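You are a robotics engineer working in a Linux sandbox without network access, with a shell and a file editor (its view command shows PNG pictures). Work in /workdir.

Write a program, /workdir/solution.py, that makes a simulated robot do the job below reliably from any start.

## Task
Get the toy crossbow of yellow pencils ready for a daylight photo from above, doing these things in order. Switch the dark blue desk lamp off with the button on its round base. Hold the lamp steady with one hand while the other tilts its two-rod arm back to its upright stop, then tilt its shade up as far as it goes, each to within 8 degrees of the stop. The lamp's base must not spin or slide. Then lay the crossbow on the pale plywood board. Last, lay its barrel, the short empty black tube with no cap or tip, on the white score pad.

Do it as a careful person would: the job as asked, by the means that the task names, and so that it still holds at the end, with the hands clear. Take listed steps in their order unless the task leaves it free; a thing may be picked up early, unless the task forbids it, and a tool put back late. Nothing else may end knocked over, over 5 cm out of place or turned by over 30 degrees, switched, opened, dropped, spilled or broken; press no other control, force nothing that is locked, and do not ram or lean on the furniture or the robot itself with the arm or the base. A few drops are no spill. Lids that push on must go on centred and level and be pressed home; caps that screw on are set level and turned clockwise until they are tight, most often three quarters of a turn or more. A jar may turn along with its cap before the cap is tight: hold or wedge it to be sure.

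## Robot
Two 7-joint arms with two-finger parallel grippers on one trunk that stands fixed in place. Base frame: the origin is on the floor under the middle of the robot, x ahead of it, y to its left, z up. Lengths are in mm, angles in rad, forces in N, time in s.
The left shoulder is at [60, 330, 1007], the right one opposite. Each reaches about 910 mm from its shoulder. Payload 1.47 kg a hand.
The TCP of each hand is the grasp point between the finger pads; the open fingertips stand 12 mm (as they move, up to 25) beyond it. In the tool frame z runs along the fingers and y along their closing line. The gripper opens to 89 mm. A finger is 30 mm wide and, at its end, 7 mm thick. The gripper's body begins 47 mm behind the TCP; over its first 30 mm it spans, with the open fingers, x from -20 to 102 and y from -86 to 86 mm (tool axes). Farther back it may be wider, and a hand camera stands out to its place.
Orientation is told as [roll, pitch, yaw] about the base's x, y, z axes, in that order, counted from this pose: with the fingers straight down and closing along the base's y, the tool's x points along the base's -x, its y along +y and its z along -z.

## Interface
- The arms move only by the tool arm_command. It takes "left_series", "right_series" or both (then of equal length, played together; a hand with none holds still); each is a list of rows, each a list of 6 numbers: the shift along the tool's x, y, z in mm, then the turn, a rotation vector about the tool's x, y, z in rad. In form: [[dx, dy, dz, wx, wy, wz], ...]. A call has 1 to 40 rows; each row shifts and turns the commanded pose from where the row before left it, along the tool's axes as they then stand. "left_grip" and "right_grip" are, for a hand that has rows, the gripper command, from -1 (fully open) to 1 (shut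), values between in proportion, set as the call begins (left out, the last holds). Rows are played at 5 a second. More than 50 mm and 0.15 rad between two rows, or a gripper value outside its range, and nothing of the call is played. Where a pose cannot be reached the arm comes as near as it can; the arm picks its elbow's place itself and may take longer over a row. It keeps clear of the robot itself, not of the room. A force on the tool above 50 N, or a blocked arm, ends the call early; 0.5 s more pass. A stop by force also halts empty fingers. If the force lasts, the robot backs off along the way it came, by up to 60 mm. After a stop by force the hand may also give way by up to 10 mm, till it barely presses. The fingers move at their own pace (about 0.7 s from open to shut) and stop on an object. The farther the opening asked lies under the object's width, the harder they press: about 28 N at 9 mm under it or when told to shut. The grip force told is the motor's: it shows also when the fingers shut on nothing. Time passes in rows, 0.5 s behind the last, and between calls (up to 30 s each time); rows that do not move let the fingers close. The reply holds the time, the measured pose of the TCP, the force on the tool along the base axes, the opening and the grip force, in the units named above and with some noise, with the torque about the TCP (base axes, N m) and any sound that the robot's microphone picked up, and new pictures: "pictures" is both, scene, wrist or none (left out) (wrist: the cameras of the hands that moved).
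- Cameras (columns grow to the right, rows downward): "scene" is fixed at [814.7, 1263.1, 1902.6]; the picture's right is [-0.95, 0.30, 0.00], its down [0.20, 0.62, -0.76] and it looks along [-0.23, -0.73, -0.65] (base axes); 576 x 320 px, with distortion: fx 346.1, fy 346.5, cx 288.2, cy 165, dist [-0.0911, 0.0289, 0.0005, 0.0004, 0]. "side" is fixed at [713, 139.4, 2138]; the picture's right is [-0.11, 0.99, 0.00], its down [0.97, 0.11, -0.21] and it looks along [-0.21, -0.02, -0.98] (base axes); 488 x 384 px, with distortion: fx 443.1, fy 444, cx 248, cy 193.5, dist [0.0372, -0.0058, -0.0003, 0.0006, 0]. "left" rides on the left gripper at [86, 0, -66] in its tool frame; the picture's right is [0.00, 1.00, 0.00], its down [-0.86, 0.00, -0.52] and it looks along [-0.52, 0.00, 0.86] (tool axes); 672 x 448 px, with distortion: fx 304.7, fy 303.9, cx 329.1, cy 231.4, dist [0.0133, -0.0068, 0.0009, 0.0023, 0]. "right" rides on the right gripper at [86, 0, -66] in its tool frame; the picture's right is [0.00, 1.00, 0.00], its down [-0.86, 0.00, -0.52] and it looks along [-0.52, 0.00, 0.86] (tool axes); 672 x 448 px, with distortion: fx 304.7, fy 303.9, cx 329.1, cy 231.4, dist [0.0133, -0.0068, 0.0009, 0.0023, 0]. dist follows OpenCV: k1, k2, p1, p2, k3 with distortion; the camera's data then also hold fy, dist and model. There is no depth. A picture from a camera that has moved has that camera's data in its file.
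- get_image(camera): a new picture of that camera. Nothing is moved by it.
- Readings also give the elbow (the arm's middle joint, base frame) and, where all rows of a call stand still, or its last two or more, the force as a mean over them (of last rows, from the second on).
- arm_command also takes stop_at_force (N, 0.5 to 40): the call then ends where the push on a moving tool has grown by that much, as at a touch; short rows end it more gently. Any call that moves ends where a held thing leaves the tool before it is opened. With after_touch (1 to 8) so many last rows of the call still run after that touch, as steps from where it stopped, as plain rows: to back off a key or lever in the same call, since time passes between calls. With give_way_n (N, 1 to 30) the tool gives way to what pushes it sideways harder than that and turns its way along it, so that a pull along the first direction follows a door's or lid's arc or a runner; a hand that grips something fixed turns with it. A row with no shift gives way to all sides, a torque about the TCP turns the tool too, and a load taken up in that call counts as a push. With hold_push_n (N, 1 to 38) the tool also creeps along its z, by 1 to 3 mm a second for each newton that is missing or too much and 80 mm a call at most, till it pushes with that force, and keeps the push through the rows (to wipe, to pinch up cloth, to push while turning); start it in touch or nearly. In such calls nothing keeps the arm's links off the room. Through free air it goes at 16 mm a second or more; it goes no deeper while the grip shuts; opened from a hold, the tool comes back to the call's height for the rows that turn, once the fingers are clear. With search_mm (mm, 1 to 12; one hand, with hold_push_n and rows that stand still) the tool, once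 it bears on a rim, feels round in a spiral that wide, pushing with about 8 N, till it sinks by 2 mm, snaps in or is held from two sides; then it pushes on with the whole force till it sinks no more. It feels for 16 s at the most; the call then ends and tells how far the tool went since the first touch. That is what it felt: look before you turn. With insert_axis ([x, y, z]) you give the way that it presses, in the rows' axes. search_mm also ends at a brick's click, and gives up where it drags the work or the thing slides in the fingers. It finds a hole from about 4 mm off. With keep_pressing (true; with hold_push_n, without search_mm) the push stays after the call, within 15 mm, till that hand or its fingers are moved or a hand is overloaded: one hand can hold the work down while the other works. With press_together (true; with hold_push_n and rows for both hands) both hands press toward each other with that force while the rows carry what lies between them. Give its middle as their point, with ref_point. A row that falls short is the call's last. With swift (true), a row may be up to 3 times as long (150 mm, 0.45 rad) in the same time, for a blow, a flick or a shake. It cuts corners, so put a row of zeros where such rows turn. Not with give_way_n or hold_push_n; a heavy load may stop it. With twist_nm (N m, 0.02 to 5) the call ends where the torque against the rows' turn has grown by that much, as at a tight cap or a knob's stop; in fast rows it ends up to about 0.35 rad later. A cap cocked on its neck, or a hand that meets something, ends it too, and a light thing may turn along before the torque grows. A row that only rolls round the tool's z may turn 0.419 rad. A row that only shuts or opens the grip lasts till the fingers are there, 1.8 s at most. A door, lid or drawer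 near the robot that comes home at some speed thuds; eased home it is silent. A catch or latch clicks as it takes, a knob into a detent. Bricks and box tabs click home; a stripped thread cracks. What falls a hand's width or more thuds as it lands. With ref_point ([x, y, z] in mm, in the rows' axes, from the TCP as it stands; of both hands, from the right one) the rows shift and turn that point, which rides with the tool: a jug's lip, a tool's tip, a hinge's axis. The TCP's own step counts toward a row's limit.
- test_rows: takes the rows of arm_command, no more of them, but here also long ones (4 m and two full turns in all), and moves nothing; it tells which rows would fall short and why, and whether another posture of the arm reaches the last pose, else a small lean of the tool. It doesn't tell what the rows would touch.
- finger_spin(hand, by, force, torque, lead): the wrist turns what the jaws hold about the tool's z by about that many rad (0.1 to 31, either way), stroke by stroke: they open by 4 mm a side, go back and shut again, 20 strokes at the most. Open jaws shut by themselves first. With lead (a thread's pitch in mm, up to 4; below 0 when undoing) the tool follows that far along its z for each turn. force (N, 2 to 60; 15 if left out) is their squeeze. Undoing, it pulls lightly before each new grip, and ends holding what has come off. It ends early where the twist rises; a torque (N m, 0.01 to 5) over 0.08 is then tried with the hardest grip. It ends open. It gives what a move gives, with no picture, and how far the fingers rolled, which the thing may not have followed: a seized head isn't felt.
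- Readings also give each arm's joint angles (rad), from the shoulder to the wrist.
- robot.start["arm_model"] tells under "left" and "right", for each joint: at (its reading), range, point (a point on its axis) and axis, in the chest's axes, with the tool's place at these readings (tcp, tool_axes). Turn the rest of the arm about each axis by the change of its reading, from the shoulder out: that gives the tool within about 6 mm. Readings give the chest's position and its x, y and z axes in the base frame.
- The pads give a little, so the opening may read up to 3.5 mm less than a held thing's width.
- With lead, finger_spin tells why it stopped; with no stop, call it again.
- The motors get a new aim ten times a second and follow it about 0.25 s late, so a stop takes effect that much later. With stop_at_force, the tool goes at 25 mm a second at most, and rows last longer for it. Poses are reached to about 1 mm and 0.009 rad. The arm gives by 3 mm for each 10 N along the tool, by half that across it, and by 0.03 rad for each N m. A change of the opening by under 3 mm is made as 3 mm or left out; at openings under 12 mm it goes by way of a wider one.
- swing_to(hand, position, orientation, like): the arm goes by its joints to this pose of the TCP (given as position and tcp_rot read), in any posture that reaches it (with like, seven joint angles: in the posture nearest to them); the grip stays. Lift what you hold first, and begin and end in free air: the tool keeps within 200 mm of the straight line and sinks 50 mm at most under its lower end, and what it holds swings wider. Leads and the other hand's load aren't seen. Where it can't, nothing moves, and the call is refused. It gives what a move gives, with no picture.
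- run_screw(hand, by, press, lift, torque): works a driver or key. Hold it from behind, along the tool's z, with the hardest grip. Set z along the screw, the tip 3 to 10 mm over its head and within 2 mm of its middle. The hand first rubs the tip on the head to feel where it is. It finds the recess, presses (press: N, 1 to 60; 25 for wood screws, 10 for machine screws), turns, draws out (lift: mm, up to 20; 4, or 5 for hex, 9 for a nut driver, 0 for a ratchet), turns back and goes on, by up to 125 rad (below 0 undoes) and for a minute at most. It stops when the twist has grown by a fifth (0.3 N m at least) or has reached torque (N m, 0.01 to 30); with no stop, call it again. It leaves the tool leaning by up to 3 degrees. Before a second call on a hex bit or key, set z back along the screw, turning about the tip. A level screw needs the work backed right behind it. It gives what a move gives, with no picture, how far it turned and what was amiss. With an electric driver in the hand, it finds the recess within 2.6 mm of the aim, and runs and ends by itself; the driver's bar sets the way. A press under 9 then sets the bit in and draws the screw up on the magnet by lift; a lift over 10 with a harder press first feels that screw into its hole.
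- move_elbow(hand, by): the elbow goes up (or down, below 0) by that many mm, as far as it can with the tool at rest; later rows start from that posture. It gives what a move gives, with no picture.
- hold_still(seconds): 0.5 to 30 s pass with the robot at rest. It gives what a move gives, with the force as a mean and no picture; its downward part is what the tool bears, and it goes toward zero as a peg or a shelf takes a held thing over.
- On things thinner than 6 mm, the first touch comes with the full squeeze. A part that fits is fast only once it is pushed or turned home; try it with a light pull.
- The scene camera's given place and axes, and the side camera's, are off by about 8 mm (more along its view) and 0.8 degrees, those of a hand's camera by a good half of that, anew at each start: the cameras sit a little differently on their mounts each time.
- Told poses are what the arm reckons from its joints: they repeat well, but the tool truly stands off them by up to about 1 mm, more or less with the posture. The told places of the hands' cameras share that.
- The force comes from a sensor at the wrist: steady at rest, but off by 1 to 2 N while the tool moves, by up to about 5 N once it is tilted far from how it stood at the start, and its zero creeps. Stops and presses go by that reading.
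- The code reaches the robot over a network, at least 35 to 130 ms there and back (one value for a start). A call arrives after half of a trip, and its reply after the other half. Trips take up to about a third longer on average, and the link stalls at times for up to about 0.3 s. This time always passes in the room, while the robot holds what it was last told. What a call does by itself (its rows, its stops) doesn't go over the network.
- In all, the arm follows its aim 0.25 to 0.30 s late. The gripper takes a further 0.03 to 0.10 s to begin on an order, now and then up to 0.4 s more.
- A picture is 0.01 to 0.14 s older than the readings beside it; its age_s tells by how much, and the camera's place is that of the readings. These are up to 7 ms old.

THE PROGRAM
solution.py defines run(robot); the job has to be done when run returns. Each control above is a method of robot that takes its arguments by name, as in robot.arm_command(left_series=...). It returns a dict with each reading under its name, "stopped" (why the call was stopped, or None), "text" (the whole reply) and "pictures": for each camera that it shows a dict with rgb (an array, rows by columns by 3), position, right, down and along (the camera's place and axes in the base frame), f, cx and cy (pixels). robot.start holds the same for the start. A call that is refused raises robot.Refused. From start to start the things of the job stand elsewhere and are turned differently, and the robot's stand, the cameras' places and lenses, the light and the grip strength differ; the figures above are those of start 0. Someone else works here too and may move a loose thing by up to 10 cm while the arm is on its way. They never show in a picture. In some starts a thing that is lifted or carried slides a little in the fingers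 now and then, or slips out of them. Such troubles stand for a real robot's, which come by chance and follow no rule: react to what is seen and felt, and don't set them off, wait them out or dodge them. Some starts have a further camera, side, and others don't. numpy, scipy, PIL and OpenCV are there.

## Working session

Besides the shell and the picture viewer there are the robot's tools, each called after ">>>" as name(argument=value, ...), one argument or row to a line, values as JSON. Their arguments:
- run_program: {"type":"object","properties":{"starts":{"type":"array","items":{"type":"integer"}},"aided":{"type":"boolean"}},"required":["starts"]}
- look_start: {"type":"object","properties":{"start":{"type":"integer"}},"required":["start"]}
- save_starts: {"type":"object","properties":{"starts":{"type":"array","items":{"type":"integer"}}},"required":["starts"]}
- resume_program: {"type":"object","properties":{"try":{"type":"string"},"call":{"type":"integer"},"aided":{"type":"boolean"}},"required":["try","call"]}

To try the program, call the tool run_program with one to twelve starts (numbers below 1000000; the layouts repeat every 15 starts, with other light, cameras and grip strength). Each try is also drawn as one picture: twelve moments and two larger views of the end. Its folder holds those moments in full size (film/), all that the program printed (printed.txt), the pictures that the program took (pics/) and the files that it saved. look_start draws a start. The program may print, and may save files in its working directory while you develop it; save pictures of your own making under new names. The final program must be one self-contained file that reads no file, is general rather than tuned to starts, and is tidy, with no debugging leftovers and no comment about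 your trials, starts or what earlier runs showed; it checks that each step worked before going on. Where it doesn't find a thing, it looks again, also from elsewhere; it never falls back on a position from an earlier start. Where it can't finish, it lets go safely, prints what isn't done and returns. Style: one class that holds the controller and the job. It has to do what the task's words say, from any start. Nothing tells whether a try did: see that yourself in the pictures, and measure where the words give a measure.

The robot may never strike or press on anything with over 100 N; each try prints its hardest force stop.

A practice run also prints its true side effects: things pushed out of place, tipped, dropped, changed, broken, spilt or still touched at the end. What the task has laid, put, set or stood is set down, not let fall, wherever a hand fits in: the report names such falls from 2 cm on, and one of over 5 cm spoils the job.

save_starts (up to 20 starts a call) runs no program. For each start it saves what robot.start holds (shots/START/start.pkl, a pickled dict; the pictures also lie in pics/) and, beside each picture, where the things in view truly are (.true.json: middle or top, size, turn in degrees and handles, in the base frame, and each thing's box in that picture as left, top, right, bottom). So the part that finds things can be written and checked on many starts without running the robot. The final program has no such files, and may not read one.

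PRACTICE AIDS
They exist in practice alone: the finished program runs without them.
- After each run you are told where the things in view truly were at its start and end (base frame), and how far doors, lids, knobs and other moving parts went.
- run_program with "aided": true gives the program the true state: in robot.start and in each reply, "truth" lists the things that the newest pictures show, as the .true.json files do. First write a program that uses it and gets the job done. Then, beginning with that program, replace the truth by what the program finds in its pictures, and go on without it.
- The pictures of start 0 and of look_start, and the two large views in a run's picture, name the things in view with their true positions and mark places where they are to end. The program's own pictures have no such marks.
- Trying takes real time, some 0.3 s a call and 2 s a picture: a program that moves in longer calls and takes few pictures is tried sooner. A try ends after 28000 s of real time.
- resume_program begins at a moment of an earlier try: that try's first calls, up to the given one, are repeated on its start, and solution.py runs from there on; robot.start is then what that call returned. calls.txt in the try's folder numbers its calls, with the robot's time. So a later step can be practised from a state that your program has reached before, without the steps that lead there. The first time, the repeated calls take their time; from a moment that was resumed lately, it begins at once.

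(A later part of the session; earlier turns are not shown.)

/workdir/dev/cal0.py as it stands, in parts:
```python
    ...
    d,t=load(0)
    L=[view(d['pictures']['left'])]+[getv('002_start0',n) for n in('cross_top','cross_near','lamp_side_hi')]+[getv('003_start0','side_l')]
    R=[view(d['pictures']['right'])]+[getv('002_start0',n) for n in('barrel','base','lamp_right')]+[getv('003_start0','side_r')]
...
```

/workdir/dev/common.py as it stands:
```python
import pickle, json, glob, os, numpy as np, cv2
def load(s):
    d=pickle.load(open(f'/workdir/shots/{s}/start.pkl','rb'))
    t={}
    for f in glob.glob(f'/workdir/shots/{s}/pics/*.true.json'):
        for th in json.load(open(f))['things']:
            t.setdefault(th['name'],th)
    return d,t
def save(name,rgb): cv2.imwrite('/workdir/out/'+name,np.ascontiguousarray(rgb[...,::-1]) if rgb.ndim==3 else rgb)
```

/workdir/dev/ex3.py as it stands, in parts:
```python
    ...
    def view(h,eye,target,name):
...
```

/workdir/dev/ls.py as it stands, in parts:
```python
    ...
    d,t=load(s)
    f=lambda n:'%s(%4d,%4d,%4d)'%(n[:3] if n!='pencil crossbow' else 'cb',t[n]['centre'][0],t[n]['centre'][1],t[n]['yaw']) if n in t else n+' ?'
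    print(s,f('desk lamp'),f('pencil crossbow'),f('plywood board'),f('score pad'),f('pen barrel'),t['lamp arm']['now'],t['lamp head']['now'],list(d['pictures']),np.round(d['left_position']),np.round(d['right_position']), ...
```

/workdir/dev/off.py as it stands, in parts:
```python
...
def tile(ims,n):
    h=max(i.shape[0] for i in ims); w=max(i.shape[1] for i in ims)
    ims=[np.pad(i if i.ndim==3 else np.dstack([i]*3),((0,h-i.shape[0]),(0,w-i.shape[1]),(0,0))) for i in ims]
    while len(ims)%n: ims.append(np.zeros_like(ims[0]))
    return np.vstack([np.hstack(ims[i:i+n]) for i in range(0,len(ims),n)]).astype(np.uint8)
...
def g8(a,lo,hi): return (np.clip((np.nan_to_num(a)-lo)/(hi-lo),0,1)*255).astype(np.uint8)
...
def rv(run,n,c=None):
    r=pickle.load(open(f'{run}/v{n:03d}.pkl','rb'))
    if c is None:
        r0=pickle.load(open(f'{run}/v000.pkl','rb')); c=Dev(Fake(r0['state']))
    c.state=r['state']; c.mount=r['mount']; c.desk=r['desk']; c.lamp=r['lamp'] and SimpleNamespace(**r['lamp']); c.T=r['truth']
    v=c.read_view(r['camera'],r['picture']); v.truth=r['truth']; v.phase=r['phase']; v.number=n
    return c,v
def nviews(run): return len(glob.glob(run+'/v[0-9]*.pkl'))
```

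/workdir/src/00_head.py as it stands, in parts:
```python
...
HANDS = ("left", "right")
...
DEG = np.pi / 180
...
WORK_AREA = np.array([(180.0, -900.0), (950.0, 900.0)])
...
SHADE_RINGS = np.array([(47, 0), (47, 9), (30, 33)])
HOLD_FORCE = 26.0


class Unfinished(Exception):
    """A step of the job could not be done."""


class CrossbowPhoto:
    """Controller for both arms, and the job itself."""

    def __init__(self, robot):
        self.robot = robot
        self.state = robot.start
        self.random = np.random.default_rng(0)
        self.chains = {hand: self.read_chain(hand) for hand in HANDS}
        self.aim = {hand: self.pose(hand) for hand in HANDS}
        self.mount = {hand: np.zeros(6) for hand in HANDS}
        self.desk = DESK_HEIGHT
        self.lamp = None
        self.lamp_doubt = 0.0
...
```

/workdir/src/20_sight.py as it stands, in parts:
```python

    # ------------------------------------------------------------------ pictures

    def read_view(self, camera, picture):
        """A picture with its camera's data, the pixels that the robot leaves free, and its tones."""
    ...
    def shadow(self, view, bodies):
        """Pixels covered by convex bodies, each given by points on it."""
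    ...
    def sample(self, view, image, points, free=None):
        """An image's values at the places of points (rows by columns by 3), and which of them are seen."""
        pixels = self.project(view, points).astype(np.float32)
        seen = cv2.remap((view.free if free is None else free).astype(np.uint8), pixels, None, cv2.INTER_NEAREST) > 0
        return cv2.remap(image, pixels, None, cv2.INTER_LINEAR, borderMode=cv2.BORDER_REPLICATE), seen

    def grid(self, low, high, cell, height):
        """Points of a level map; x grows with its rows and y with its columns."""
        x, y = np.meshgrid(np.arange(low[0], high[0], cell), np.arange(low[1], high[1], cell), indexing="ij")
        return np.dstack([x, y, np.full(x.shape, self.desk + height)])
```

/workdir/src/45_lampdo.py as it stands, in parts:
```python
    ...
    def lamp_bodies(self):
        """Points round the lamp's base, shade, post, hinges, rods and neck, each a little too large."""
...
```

View /workdir/out/t2.png

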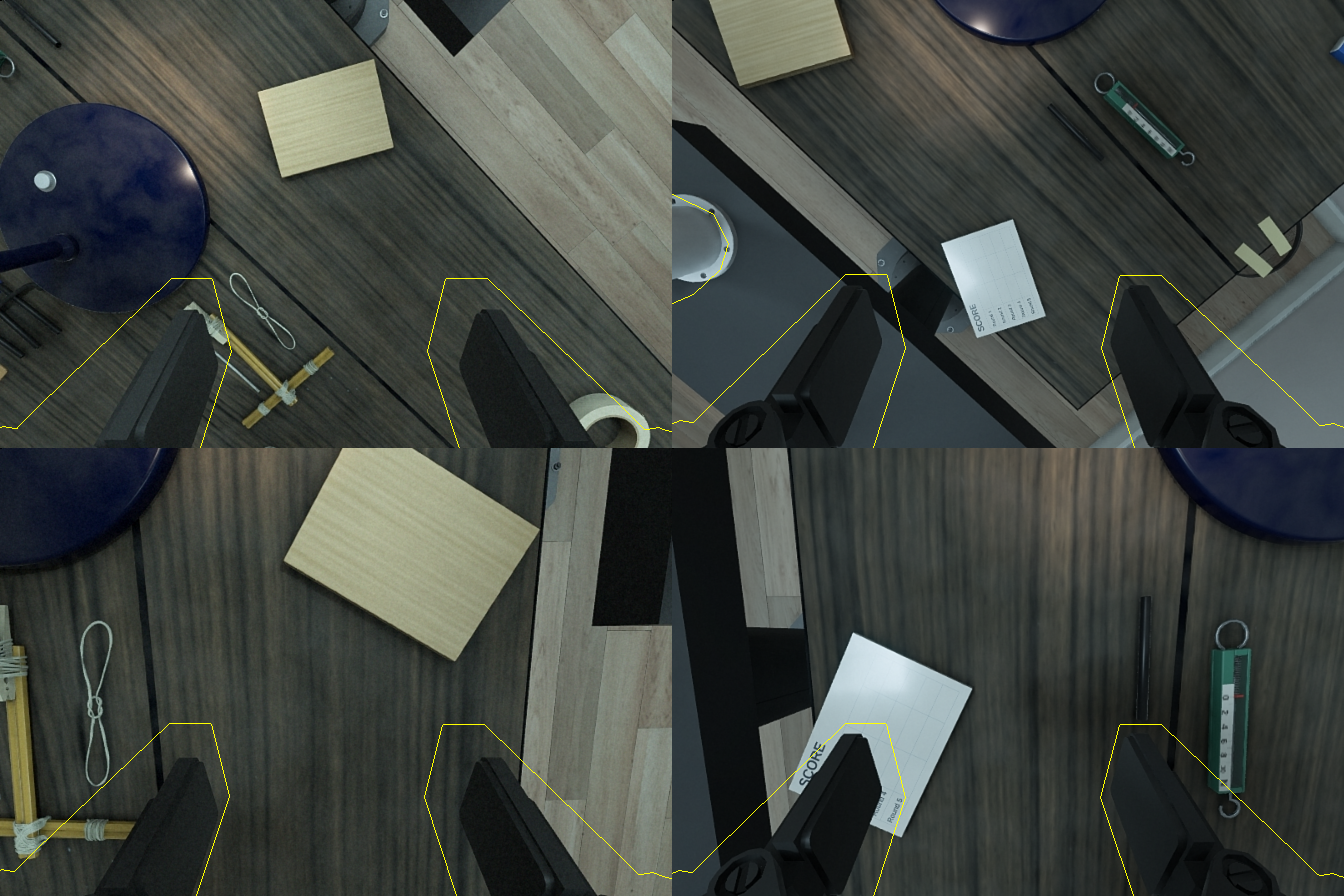

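```bash
cd /workdir/dev && cat > data.py <<'E'
from off import *
def views(runs,ns=None):
    for run in runs:
        run='/workdir/runs/'+run if run[0]!='/' else run
        N=nviews(run); c,_=rv(run,0); last=pickle.load(open(f'{run}/v{N-1:03d}.pkl','rb')); first=None
        for n in range(N):
            r=pickle.load(open(f'{run}/v{n:03d}.pkl','rb'))
            if r['phase']!='start': first=r; break
        for n in (ns or range(N)):
            if n>=N: continue
            r=pickle.load(open(f'{run}/v{n:03d}.pkl','rb'))
            if r['camera'] not in HANDS: continue
            cal=r if r['phase']!='start' else first
            c.state=r['state']; c.mount=cal['mount']; c.desk=cal['desk']; c.lamp=SimpleNamespace(**cal['lamp']); c.T=r['truth']
            v=c.read_view(r['camera'],r['picture']); v.truth=r['truth']; v.phase=r['phase']; v.number=n; v.run=os.path.basename(run)
            yield c,v
OLD=['007_start1','007_start2','007_start5','007_start8','008_start1','008_start4','008_start6','008_start8']
E
cat > t3.py <<'E'
from data import *
ims=[]
for c,v in views(OLD,(5,6,8,9)):
    t=v.truth.get('pen barrel')
    if not t: continue
    p=np.array(t['centre'][:2]); g=c.grid(p-80,p+80,1,4)
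    to,seen=c.sample(v,v.tones,g); rgb,_=c.sample(v,v.rgb,g)
    if not seen[80,80]: continue
    im=np.hstack([np.clip(rgb*2.0,0,255).astype(np.uint8),np.dstack([g8(to[...,0],-1,0.5)]*3),np.dstack([g8(to[...,1],-.25,.25)]*3)])
    im[~np.tile(seen,(1,3))]//=2
    cv2.putText(im,f'{v.run} {v.number}',(2,12),0,0.4,(255,255,0)); ims.append(im)
save('t3.png',tile(ims,3))
E
python3 t3.py
```

```text
(no output)
```

View /workdir/out/t3.png

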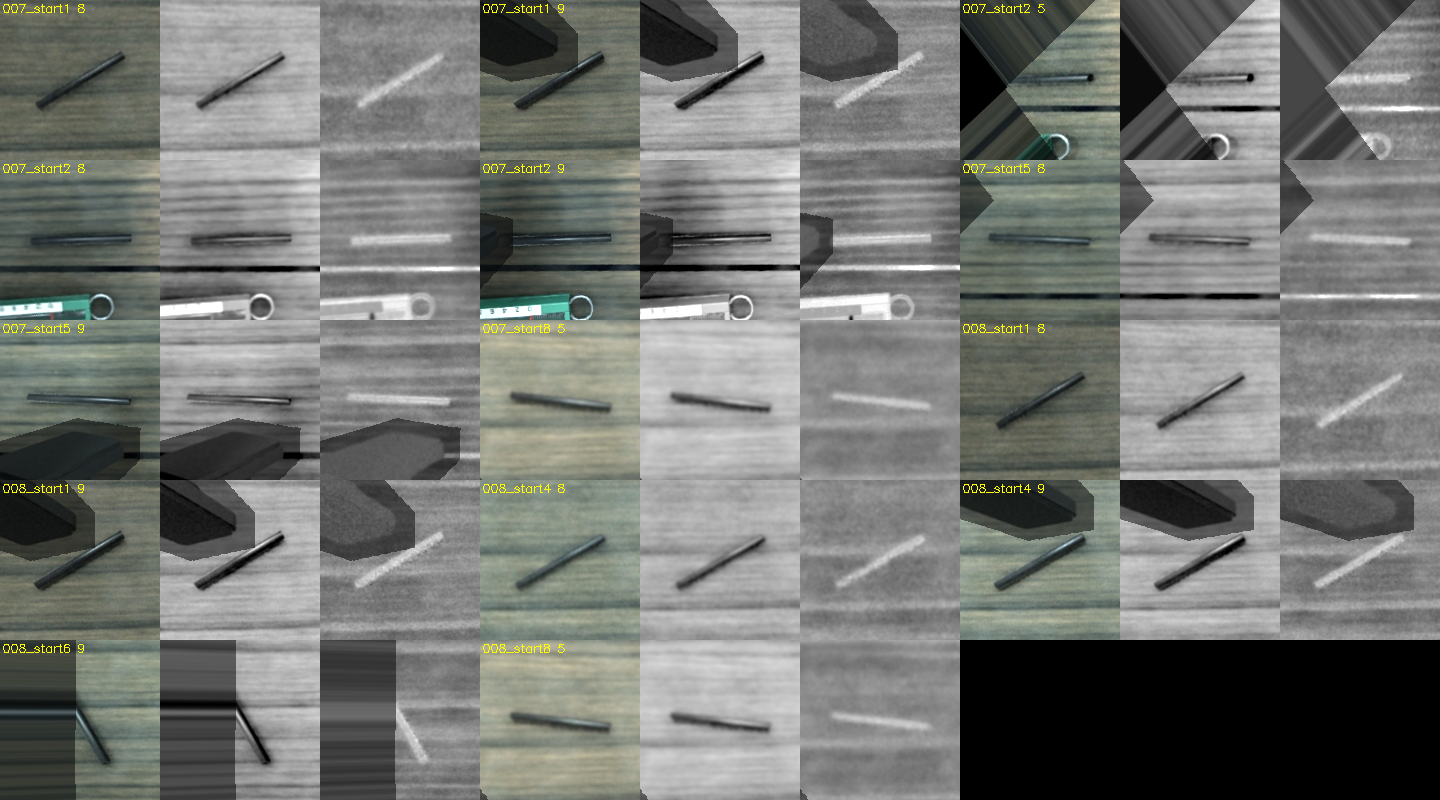

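```bash
cd /workdir/dev && cat > t4.py <<'E'
from data import *
ims=[]
for name,ns in (('pencil crossbow',(5,6)),('plywood board',(5,)),('score pad',(8,))):
  k=0
  for c,v in views(OLD,ns):
    t=v.truth.get(name)
    if not t: continue
    p=np.array(t['centre'][:2]); g=c.grid(p-120,p+120,1.5,8)
    to,seen=c.sample(v,v.tones,g); rgb,_=c.sample(v,v.rgb,g)
    if not seen[80,80] or k>=6: continue
    k+=1
    im=np.hstack([rgb,np.dstack([g8(to[...,0],-0.5,1.5)]*3),np.dstack([g8(-to[...,1],-.2,.7)]*3)])
    im[~np.tile(seen,(1,3))]//=2
    cv2.putText(im,f'{v.run} {v.number}',(2,12),0,0.4,(255,255,0)); ims.append(im)
    if name!='pencil crossbow': print(name,v.run,np.median(to[60:100,60:100].reshape(-1,3),0))
save('t4.png',tile(ims,3))
import pickle
ims=[]
for n in ('cross_near','cross_top'):
    r=pickle.load(open(f'/workdir/runs/002_start0/v_{n}.pkl','rb')); ims.append(list(r['pictures'].values())[0]['rgb'])
save('t4b.png',tile(ims,2))
E
python3 t4.py
```

```text
plywood board 007_start1 [ 0.77 -0.14  0.05]
plywood board 007_start2 [ 0.9  -0.11  0.04]
plywood board 007_start5 [ 0.72 -0.13  0.05]
plywood board 008_start1 [ 0.78 -0.14  0.05]
plywood board 008_start4 [ 0.78 -0.12  0.05]
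plywood board 008_start6 [ 0.79 -0.13  0.05]
score pad 007_start1 [ 1.02  0.1  -0.04]
score pad 007_start2 [ 1.08  0.1  -0.04]
score pad 007_start5 [ 1.04  0.09 -0.02]
score pad 007_start8 [ 0.95  0.08 -0.02]
score pad 008_start1 [ 1.01  0.1  -0.04]
score pad 008_start4 [ 1.06  0.09 -0.03]
```

View /workdir/out/t4.png

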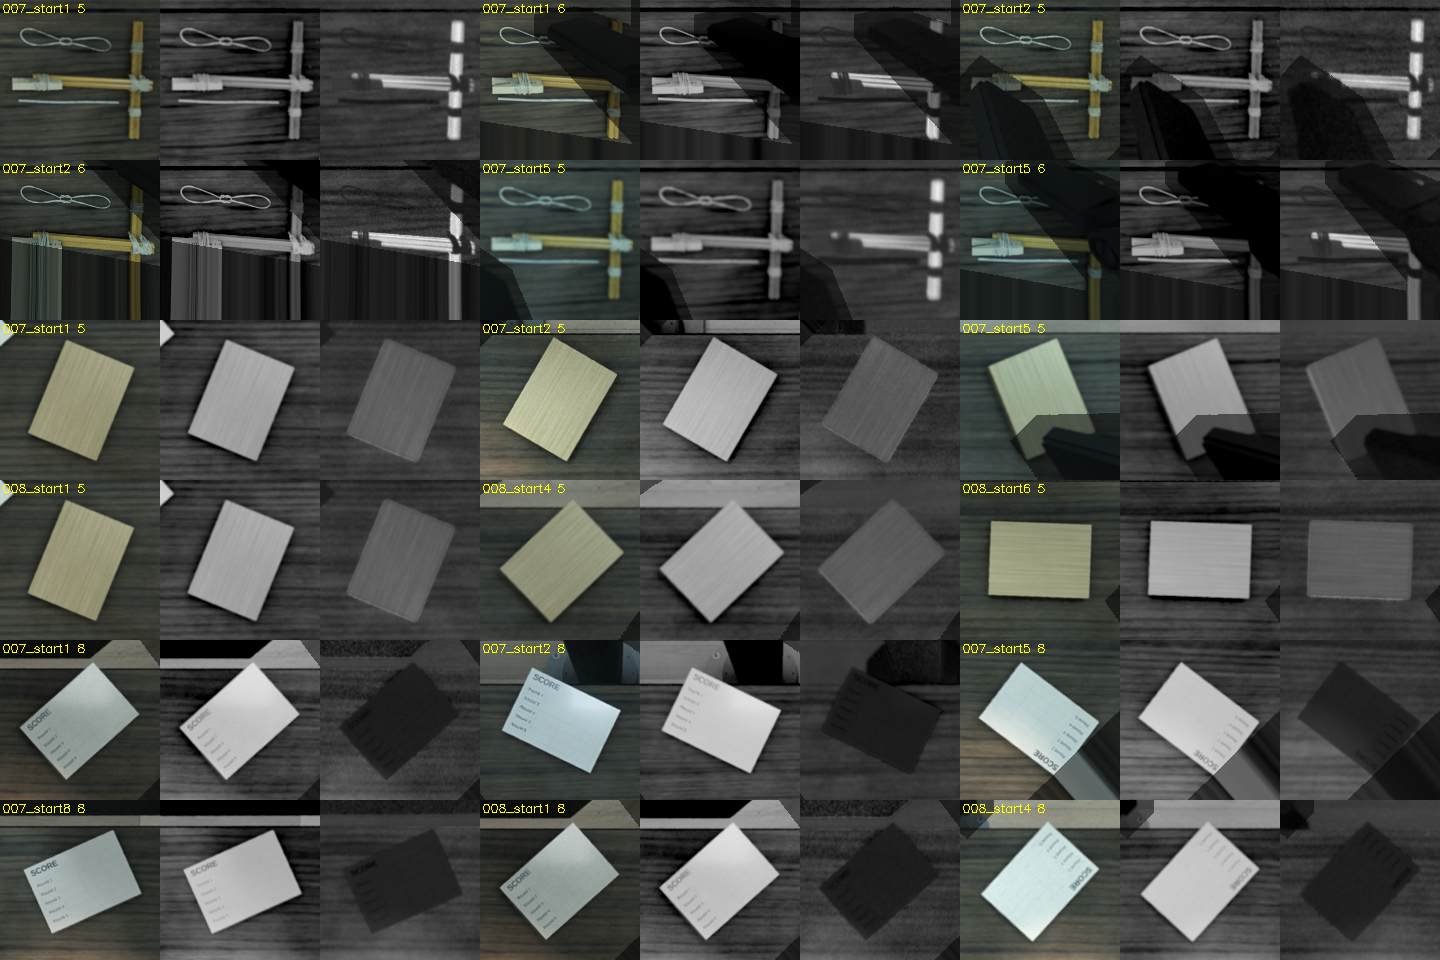

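View /workdir/out/t4b.png

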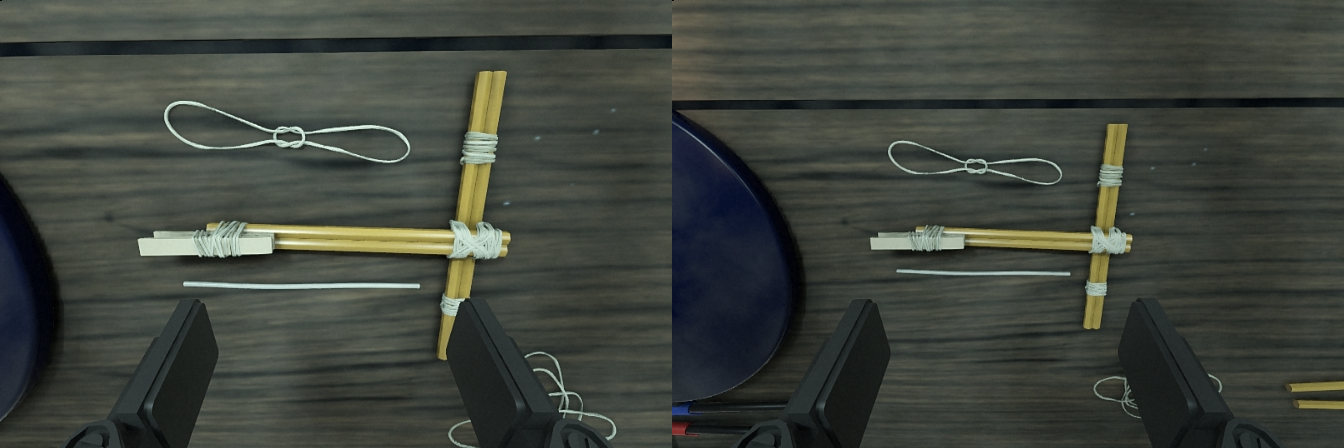

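```bash
cd /workdir && python3 - <<'E'
def sub(f,a,b):
    s=open(f).read(); assert s.count(a)==1,(f,a,s.count(a)); open(f,'w').write(s.replace(a,b))
sub('src/00_head.py','''HOLD_FORCE = 26.0
''','''HOLD_FORCE = 26.0

# Loose things, in their own axes from the spot that is gripped or laid on. The outline runs anticlockwise and is
# seen at the given height; width is that of the bar or plate; boxes (from, to, half width, top) enclose the thing.
CROSSBOW = SimpleNamespace(
    name="crossbow", width=15, height=8, boxes=[(-132, 76, 10, 22), (48, 66, 89, 10)],
    outline=[(-50, -7.5), (49.5, -7.5), (49.5, -87.5), (64.5, -87.5), (64.5, 0), (64.5, 87.5), (49.5, 87.5),
             (49.5, 7.5), (-50, 7.5)])
BARREL = SimpleNamespace(
    name="barrel", width=9, height=4, boxes=[(-51, 51, 5, 9)],
    outline=[(-50, -4.5), (0, -4.5), (50, -4.5), (50, 4.5), (0, 4.5), (-50, 4.5), (-50, -4.5)])
BOARD = SimpleNamespace(
    name="board", width=110, height=10, boxes=[(-75, 75, 55, 12)],
    outline=[(-75, -55), (75, -55), (75, 55), (-75, 55), (-75, -55)])
PAD = SimpleNamespace(
    name="score pad", width=105, height=5, boxes=[(-74, 74, 52.5, 6)],
    outline=[(-74, -52.5), (74, -52.5), (74, 52.5), (-74, 52.5), (-74, -52.5)])
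MAP_CELL = 1.5
''')
E
cat > src/50_things.py <<'E'

    # ------------------------------------------------------------------ loose things: finding

    @staticmethod
    def ramp(values, low, high):
        return np.clip((values - low) / (high - low), 0, 1)

    def likeness(self, thing, tones):
        """Maps of how much each spot looks like the thing, and how unlike the ground round it."""
        light, blue, red = np.moveaxis(tones, -1, 0)
        if thing is BARREL:
            layers = np.dstack([3 * blue - light, light, red])
            ground = cv2.medianBlur(np.clip(layers * 50 + 128, 0, 255).astype(np.uint8), 27) / np.float32(50) - 2.56
            black, light, red = np.moveaxis(layers - ground, -1, 0)
            coloured = np.maximum(self.ramp(np.abs(red), 0.1, 0.2), self.ramp(blue, 0.35, 0.5))
            own = self.ramp(black, 0.12, 0.5) * (1 - coloured)
            seams = cv2.dilate(cv2.morphologyEx(own, cv2.MORPH_OPEN, np.ones((100, 1)), borderValue=0), np.ones((3, 3)))
            return np.maximum(own - 0.7 * seams, 0), np.max([own - seams, coloured, self.ramp(light, 0.3, 0.6)], 0)
        if thing is CROSSBOW:
            own = self.ramp(-blue, 0.17, 0.37) * self.ramp(light, -0.2, 0.1)
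        elif thing is BOARD:
            own = self.ramp(light, 0.25, 0.55) * self.ramp(-blue, 0.0, 0.06)
        else:
            own = self.ramp(light, 0.4, 0.7) * self.ramp(blue, -0.06, 0.0)
        return own, own

    @staticmethod
    def stencil(thing):
        """Pairs of points just inside and just outside each edge of a thing's outline, as complex numbers."""
        corners = np.array([complex(*corner) for corner in thing.outline])[:, None, None]
        edges = np.diff(corners, axis=0)
        points, inward = corners[:-1] + edges * np.linspace(0.15, 0.85, 6)[:, None], 1j * edges / np.abs(edges)
        steps = np.array([2.0, 4.0, 7.0]) * (1 + thing.width / 100)
        return np.array([points + inward * np.minimum(steps, thing.width / 3), points - inward * steps]).reshape(2, len(edges), -1)

    def find(self, thing, view, near, reach, level=0.0, covers=()):
        """The pose within reach of a spot at which a thing's outline best fits a view.

        level is the height of what it lies on, and covers are bodies that may hide it. The result tells how well
        the visible edges fit (match, up to 1) and what share of the outline is visible (seen).
        """
        stencil, low = (self.stencil(thing) / MAP_CELL).astype(np.complex64), np.array(near[:2]) - reach - 130
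        grid = self.grid(low, low + 2 * (reach + 130), MAP_CELL, level + thing.height).swapaxes(0, 1)
        tones, seen = self.sample(view, view.tones, grid, view.free & ~self.shadow(view, [*self.lamp_bodies(), *covers]))
        maps = [np.where(seen, layer, np.float32(np.nan)) for layer in self.likeness(thing, tones * seen[..., None])]

        def contrasts(spots, yaws):
            points = (spots[:, None] + np.exp(1j * yaws)[:, None] * stencil.reshape(2, 1, -1)).astype(np.complex64)
            inside, outside = (cv2.remap(layer, side[..., None].view(np.float32), None, cv2.INTER_LINEAR, borderValue=np.nan)
                               for layer, side in zip(maps, points))
            return (inside - outside).reshape(len(spots), *stencil.shape[1:])

        def scores(spots, yaws):
            edges = np.nan_to_num(contrasts(spots, yaws), nan=0.25).mean(2)
            return edges.mean(1) + 0.5 * edges.min(1)

        stride = max(2, thing.width // 25)
        likely = cv2.blur(np.nan_to_num(maps[0]), (int(thing.width / MAP_CELL) | 1,) * 2)
        likely = np.where((np.linalg.norm(grid[..., :2] - near[:2], axis=2) < reach) & (grid[..., 0] > WORK_AREA[0, 0]), likely + 1e-3, 0)
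        rows, columns = np.unravel_index(np.argsort(-likely[::stride, ::stride], None)[:2000], likely[::stride, ::stride].shape)
        spots = (stride * (columns + 1j * rows))[likely[stride * rows, stride * columns] > 0].astype(np.complex64)
        turns = np.arange(0, 360 if thing is CROSSBOW else 180, 5) * DEG
        table = np.array([scores(spots, np.array([yaw], np.float32)) for yaw in turns])
        best = np.argsort(-table.max(0))[:40]
        spots, yaws = spots[best], turns[table.argmax(0)[best]]
        steps = np.array(list(product((0, -1, 1), repeat=3)))
        for size in (2, 1, 0.5, 0.25):
            spots = spots[:, None] + size * (steps[:, 0] + 1j * steps[:, 1])
            yaws = yaws[:, None] + size * steps[:, 2] / np.abs(stencil).max()
            table = scores(spots.ravel(), yaws.ravel()).reshape(spots.shape)
            spots, yaws = (values[np.arange(len(table)), table.argmax(1)] for values in (spots, yaws))
        best = table.max(1).argmax()
        edges = np.ma.masked_invalid(contrasts(spots[[best]], yaws[[best]])[0])
        fits = edges.mean(1)[edges.count(1) > edges.shape[1] / 3].filled(0)
        place = np.r_[low + MAP_CELL * np.array([spots[best].real, spots[best].imag]), self.desk + level]
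        return SimpleNamespace(thing=thing, place=place, yaw=yaws[best], seen=edges.count() / edges.size,
                               match=(fits.mean() + fits.min()) / 2 if len(fits) > 1 else 0.0)
E
cat >> dev/harness.py <<'E'
TRUE={'crossbow':'pencil crossbow','barrel':'pen barrel','board':'plywood board','score pad':'score pad'}
def true_pose(T,thing):
    t=T.get(TRUE[thing.name])
    if t is None: return None
    p=np.array(t['centre'][:2],float); yaw=t['yaw']*DEG
    if thing is CROSSBOW: yaw+=np.pi; p=p+28*np.array([np.cos(yaw),np.sin(yaw)])
    return p,yaw
def sight_text(T,s):
    r='%s (%.1f,%.1f,%.0f) yaw %.1f match %.2f seen %.2f'%(s.thing.name,*s.place,s.yaw/DEG,s.match,s.seen); t=true_pose(T,s.thing)
    if t:
        per=360 if s.thing is CROSSBOW else 180
        r+=' | err %.1f %.1f yaw %.1f'%(*(s.place[:2]-t[0]),((s.yaw-t[1])/DEG+per/2)%per-per/2)
    return r
E
cat > dev/t5.py <<'E'
from data import *
import sys
for thing in (CROSSBOW,BOARD,PAD,BARREL):
  print(thing.name); good=[];bad=[]
  for c,v in views(OLD,(1,2,5,6,8,9,11)):
    t0=time.process_time()
    s=c.find(thing,v,np.r_[450,v.position[1]],550); t=true_pose(v.truth,thing)
    ok=t is not None and np.linalg.norm(s.place[:2]-t[0])<12
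    vis=t is not None and c.sample(v,v.tones,np.r_[t[0],c.desk][None,None])[1][0,0]
    line=f'{v.run} {v.number} h={v.position[2]-750:.0f} {sight_text(v.truth,s)} vis={vis} {time.process_time()-t0:.1f}s'
    if ok: good.append((s.match,line))
    else: bad.append((-s.match*(s.seen>0.6)-vis,line))
  print(' good',len(good)); [print('   ',l) for _,l in sorted(good)[:5]+sorted(good)[-2:]]
  print(' bad'); [print('   ',l) for m,l in sorted(bad)[:8]]
E
cd dev && time python3 t5.py
```

```text
crossbow
 good 25
    007_start2 11 h=185 crossbow (679.0,570.3,749) yaw 88.1 match 0.38 seen 0.67 | err 1.0 -4.7 yaw -1.9 vis=True 0.8s
    008_start4 2 h=698 crossbow (680.1,623.6,749) yaw 88.7 match 0.49 seen 0.81 | err 2.1 -1.4 yaw -1.3 vis=True 0.8s
    008_start8 2 h=545 crossbow (629.5,72.6,750) yaw 89.1 match 0.54 seen 1.00 | err 1.5 -2.4 yaw -0.9 vis=True 0.8s
    007_start8 2 h=545 crossbow (629.5,72.6,750) yaw 89.1 match 0.54 seen 1.00 | err 1.5 -2.4 yaw -0.9 vis=True 0.8s
    008_start8 1 h=698 crossbow (629.1,70.2,750) yaw 89.4 match 0.56 seen 0.96 | err 1.1 -4.8 yaw -0.6 vis=True 0.8s
    008_start1 11 h=238 crossbow (630.2,675.4,749) yaw 89.8 match 0.99 seen 0.17 | err 2.2 0.4 yaw -0.2 vis=True 0.9s
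    007_start1 11 h=238 crossbow (629.9,674.2,749) yaw 88.1 match 1.00 seen 0.16 | err 1.9 -0.8 yaw -1.9 vis=True 0.9s
 bad
    007_start1 1 h=545 crossbow (614.5,201.9,749) yaw 58.5 match 0.00 seen 0.05 | err -13.5 -473.1 yaw -31.5 vis=False 0.9s
    007_start1 6 h=250 crossbow (673.4,718.1,749) yaw 190.6 match 0.66 seen 0.30 | err 45.4 43.1 yaw 100.6 vis=False 0.9s
    007_start1 8 h=420 crossbow (333.2,647.4,749) yaw 331.9 match 0.00 seen 0.12 | err -294.8 -27.6 yaw -118.1 vis=False 0.8s
    007_start1 9 h=250 crossbow (427.0,641.7,749) yaw 0.0 match 0.00 seen 0.00 | err -201.0 -33.3 yaw -90.0 vis=False 0.8s
    007_start2 1 h=545 crossbow (646.0,163.5,749) yaw 60.0 match 0.00 seen 0.00 | err -32.0 -411.5 yaw -30.0 vis=False 0.8s
    007_start2 8 h=420 crossbow (340.0,569.5,749) yaw 0.0 match 0.00 seen 0.00 | err -338.0 -5.5 yaw -90.0 vis=False 0.8s
    007_start2 9 h=250 crossbow (418.0,581.9,749) yaw 0.0 match 0.00 seen 0.00 | err -260.0 6.9 yaw -90.0 vis=False 0.9s
    007_start5 1 h=543 crossbow (628.0,180.7,750) yaw 0.0 match 0.00 seen 0.00 | err -50.0 -344.3 yaw -90.0 vis=False 0.8s
board
 good 26
    007_start1 6 h=250 board (389.5,585.0,749) yaw 162.2 match 0.92 seen 0.88 | err -1.5 -1.0 yaw 4.2 vis=True 0.4s
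    008_start1 6 h=251 board (389.9,584.6,749) yaw 161.8 match 0.93 seen 0.88 | err -1.1 -1.4 yaw 3.8 vis=True 0.4s
    008_start4 6 h=250 board (349.8,602.5,749) yaw 135.4 match 0.94 seen 0.65 | err -3.2 1.5 yaw 1.4 vis=False 0.4s
    008_start8 9 h=250 board (383.5,46.0,750) yaw 88.9 match 0.95 seen 0.79 | err -1.5 1.0 yaw 3.9 vis=True 0.4s
    008_start4 5 h=420 board (356.1,603.0,749) yaw 132.6 match 0.96 seen 1.00 | err 3.1 2.0 yaw -1.4 vis=True 0.4s
    008_start6 5 h=421 board (340.0,437.5,750) yaw 90.0 match 1.00 seen 1.00 | err -2.0 -1.5 yaw 2.0 vis=True 0.4s
    008_start8 8 h=420 board (385.0,46.0,750) yaw 85.0 match 1.00 seen 1.00 | err 0.0 1.0 yaw 0.0 vis=True 0.4s
 bad
    007_start5 6 h=250 board (388.4,629.9,750) yaw 106.1 match 0.00 seen 0.33 | err 16.4 27.9 yaw 84.1 vis=True 0.3s
    008_start8 11 h=185 board (856.0,-235.5,750) yaw 169.6 match 0.31 seen 0.71 | err 471.0 -280.5 yaw 84.6 vis=False 0.4s
    008_start4 8 h=420 board (518.5,263.9,749) yaw 92.4 match 0.30 seen 0.65 | err 165.5 -337.1 yaw -41.6 vis=False 0.4s
    007_start1 1 h=545 board (179.1,139.6,749) yaw 61.5 match 0.00 seen 0.25 | err -211.9 -446.4 yaw 83.5 vis=False 0.4s
    007_start1 11 h=238 board (965.9,375.8,749) yaw 11.7 match 0.35 seen 0.46 | err 574.9 -210.2 yaw 33.7 vis=False 0.4s
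    007_start1 8 h=420 board (244.4,-221.9,749) yaw 87.4 match 0.48 seen 0.40 | err -146.6 -807.9 yaw -70.6 vis=False 0.4s
    007_start1 9 h=250 board (431.9,327.5,749) yaw 116.5 match 0.00 seen 0.17 | err 40.9 -258.5 yaw -41.5 vis=False 0.4s
    007_start2 1 h=545 board (187.0,154.1,749) yaw 12.8 match 0.08 seen 0.29 | err -183.0 -250.9 yaw 42.8 vis=False 0.4s
score pad
 good 34
    007_start8 6 h=250 score pad (304.8,-278.7,750) yaw 113.1 match 0.00 seen 0.31 | err -0.2 -2.7 yaw -0.9 vis=False 0.3s
    008_start8 6 h=249 score pad (303.2,-280.1,750) yaw 113.9 match 0.00 seen 0.32 | err -1.8 -4.1 yaw -0.1 vis=False 0.3s
    007_start1 8 h=420 score pad (302.1,395.8,749) yaw 131.6 match 0.96 seen 1.00 | err 2.1 0.8 yaw -0.4 vis=True 0.4s
    008_start1 5 h=420 score pad (302.5,395.1,749) yaw 131.1 match 0.96 seen 1.00 | err 2.5 0.1 yaw -0.9 vis=True 0.4s
    008_start4 8 h=420 score pad (354.2,210.7,749) yaw 137.2 match 0.96 seen 1.00 | err 3.2 0.7 yaw 0.2 vis=True 0.3s
    008_start8 5 h=419 score pad (305.5,-275.9,750) yaw 113.2 match 1.00 seen 1.00 | err 0.5 0.1 yaw -0.8 vis=True 0.3s
    008_start8 8 h=420 score pad (306.2,-275.0,750) yaw 114.1 match 1.00 seen 1.00 | err 1.2 1.0 yaw 0.1 vis=True 0.3s
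 bad
    007_start5 1 h=543 score pad (429.2,214.8,750) yaw 141.1 match 0.23 seen 0.92 | err 1.2 -32.2 yaw 88.1 vis=True 0.4s
    007_start2 6 h=250 score pad (196.0,521.6,749) yaw 172.8 match 0.32 seen 0.65 | err -129.0 537.6 yaw -71.2 vis=False 0.4s
    007_start2 5 h=420 score pad (214.4,537.5,749) yaw 76.3 match 0.30 seen 1.00 | err -110.6 553.5 yaw 12.3 vis=False 0.4s
    007_start8 2 h=545 score pad (349.0,489.6,750) yaw 71.3 match 0.21 seen 1.00 | err 44.0 765.6 yaw -42.7 vis=False 0.3s
    008_start8 2 h=545 score pad (349.0,488.9,750) yaw 71.3 match 0.21 seen 1.00 | err 44.0 764.9 yaw -42.7 vis=False 0.3s
    007_start1 1 h=545 score pad (999.6,-251.9,749) yaw 16.3 match 0.07 seen 1.00 | err 699.6 -646.9 yaw 64.3 vis=False 0.4s
    008_start1 1 h=545 score pad (999.6,-251.9,749) yaw 16.3 match 0.07 seen 1.00 | err 699.6 -646.9 yaw 64.3 vis=False 0.3s
    007_start1 11 h=238 score pad (565.4,589.9,749) yaw 11.3 match 0.36 seen 0.42 | err 265.4 194.9 yaw 59.3 vis=False 0.4s
barrel
 good 29
    008_start8 1 h=698 barrel (331.4,-601.4,750) yaw 83.0 match 0.57 seen 1.00 | err 0.4 -1.4 yaw -0.0 vis=True 0.4s
    007_start8 1 h=698 barrel (331.4,-601.4,750) yaw 83.4 match 0.58 seen 1.00 | err 0.4 -1.4 yaw 0.4 vis=True 0.5s
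    008_start6 9 h=250 barrel (424.8,-297.6,750) yaw 24.5 match 0.63 seen 0.62 | err -0.2 6.4 yaw -5.5 vis=True 0.5s
    007_start5 2 h=699 barrel (515.1,-146.0,750) yaw 87.4 match 0.70 seen 1.00 | err -1.9 -0.0 yaw 0.4 vis=True 0.5s
    007_start5 9 h=248 barrel (515.5,-147.0,750) yaw 87.4 match 0.72 seen 1.00 | err -1.5 -1.0 yaw 0.4 vis=True 0.5s
    007_start8 5 h=420 barrel (334.0,-600.2,750) yaw 82.2 match 0.86 seen 1.00 | err 3.0 -0.2 yaw -0.8 vis=True 0.5s
    008_start8 5 h=419 barrel (334.0,-600.3,750) yaw 82.4 match 0.87 seen 1.00 | err 3.0 -0.3 yaw -0.6 vis=True 0.4s
 bad
    007_start8 11 h=188 barrel (830.5,-219.0,750) yaw 82.8 match 0.84 seen 0.60 | err 499.5 381.0 yaw -0.2 vis=False 0.5s
    008_start1 11 h=238 barrel (989.5,310.9,749) yaw 179.5 match 0.73 seen 0.80 | err 647.5 272.9 yaw 58.5 vis=False 0.5s
    007_start1 11 h=238 barrel (989.9,310.9,749) yaw -1.1 match 0.71 seen 0.81 | err 647.9 272.9 yaw 57.9 vis=False 0.5s
    008_start6 5 h=421 barrel (803.1,193.4,750) yaw 93.1 match 0.70 seen 0.69 | err 378.1 497.4 yaw 63.1 vis=False 0.5s
    007_start5 5 h=420 barrel (918.6,216.4,750) yaw 95.7 match 0.69 seen 0.67 | err 401.6 362.4 yaw 8.7 vis=False 0.5s
    008_start4 11 h=238 barrel (997.8,258.1,749) yaw 8.5 match 0.54 seen 0.81 | err 583.8 301.1 yaw 68.5 vis=False 0.5s
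    007_start5 6 h=250 barrel (473.1,308.5,750) yaw 142.4 match 0.48 seen 1.00 | err -43.9 454.5 yaw 55.4 vis=False 0.5s
    007_start2 11 h=185 barrel (884.5,287.1,749) yaw 85.5 match 0.47 seen 0.81 | err 340.5 236.1 yaw -6.5 vis=False 0.5s
real	1m37.489s
user	1m44.573s
sys	0m13.568s
```

```bash
cd /workdir && sed -i 's|steps = np.array(\[2.0, 4.0, 7.0\]) \* (1 + thing.width / 100)|steps = np.array([2, 4 + thing.width / 30, 7 + thing.width / 10])|' src/50_things.py && cat > dev/t6.py <<'E'
from data import *
rows=[]
for c,v in views(OLD,(1,2,5,6,8,9,11)):
    thing=BARREL
    s=c.find(thing,v,np.r_[450,v.position[1]],550); t=true_pose(v.truth,thing)
    ok=t is not None and np.linalg.norm(s.place[:2]-t[0])<12
    g=c.grid(s.place[:2]-90,s.place[:2]+90,1.5,4).swapaxes(0,1)
    to,seen=c.sample(v,v.tones,g,v.free&~c.shadow(v,c.lamp_bodies())); rgb,_=c.sample(v,v.rgb,g); own,busy=c.likeness(thing,to*seen[...,None])
    im=np.hstack([np.clip(rgb*2.0,0,255).astype(np.uint8),np.dstack([g8(own,0,1),g8(busy,0,1),g8(busy,0,1)])]); im[~np.tile(seen,(1,2))]//=3
    cv2.putText(im,f'{v.run[2:]} {v.number} {s.match:.2f} {s.seen:.2f}',(2,12),0,0.4,(0,255,0) if ok else (255,255,0))
    rows.append((ok,s.match,im))
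g=sorted([r for r in rows if r[0]],key=lambda r:r[1])[:12]; b=sorted([r for r in rows if not r[0]],key=lambda r:-r[1])[:18]
save('t6.png',tile([r[2] for r in g+b],6))
E
cd dev && python3 t6.py
```

```text
(no output)
```

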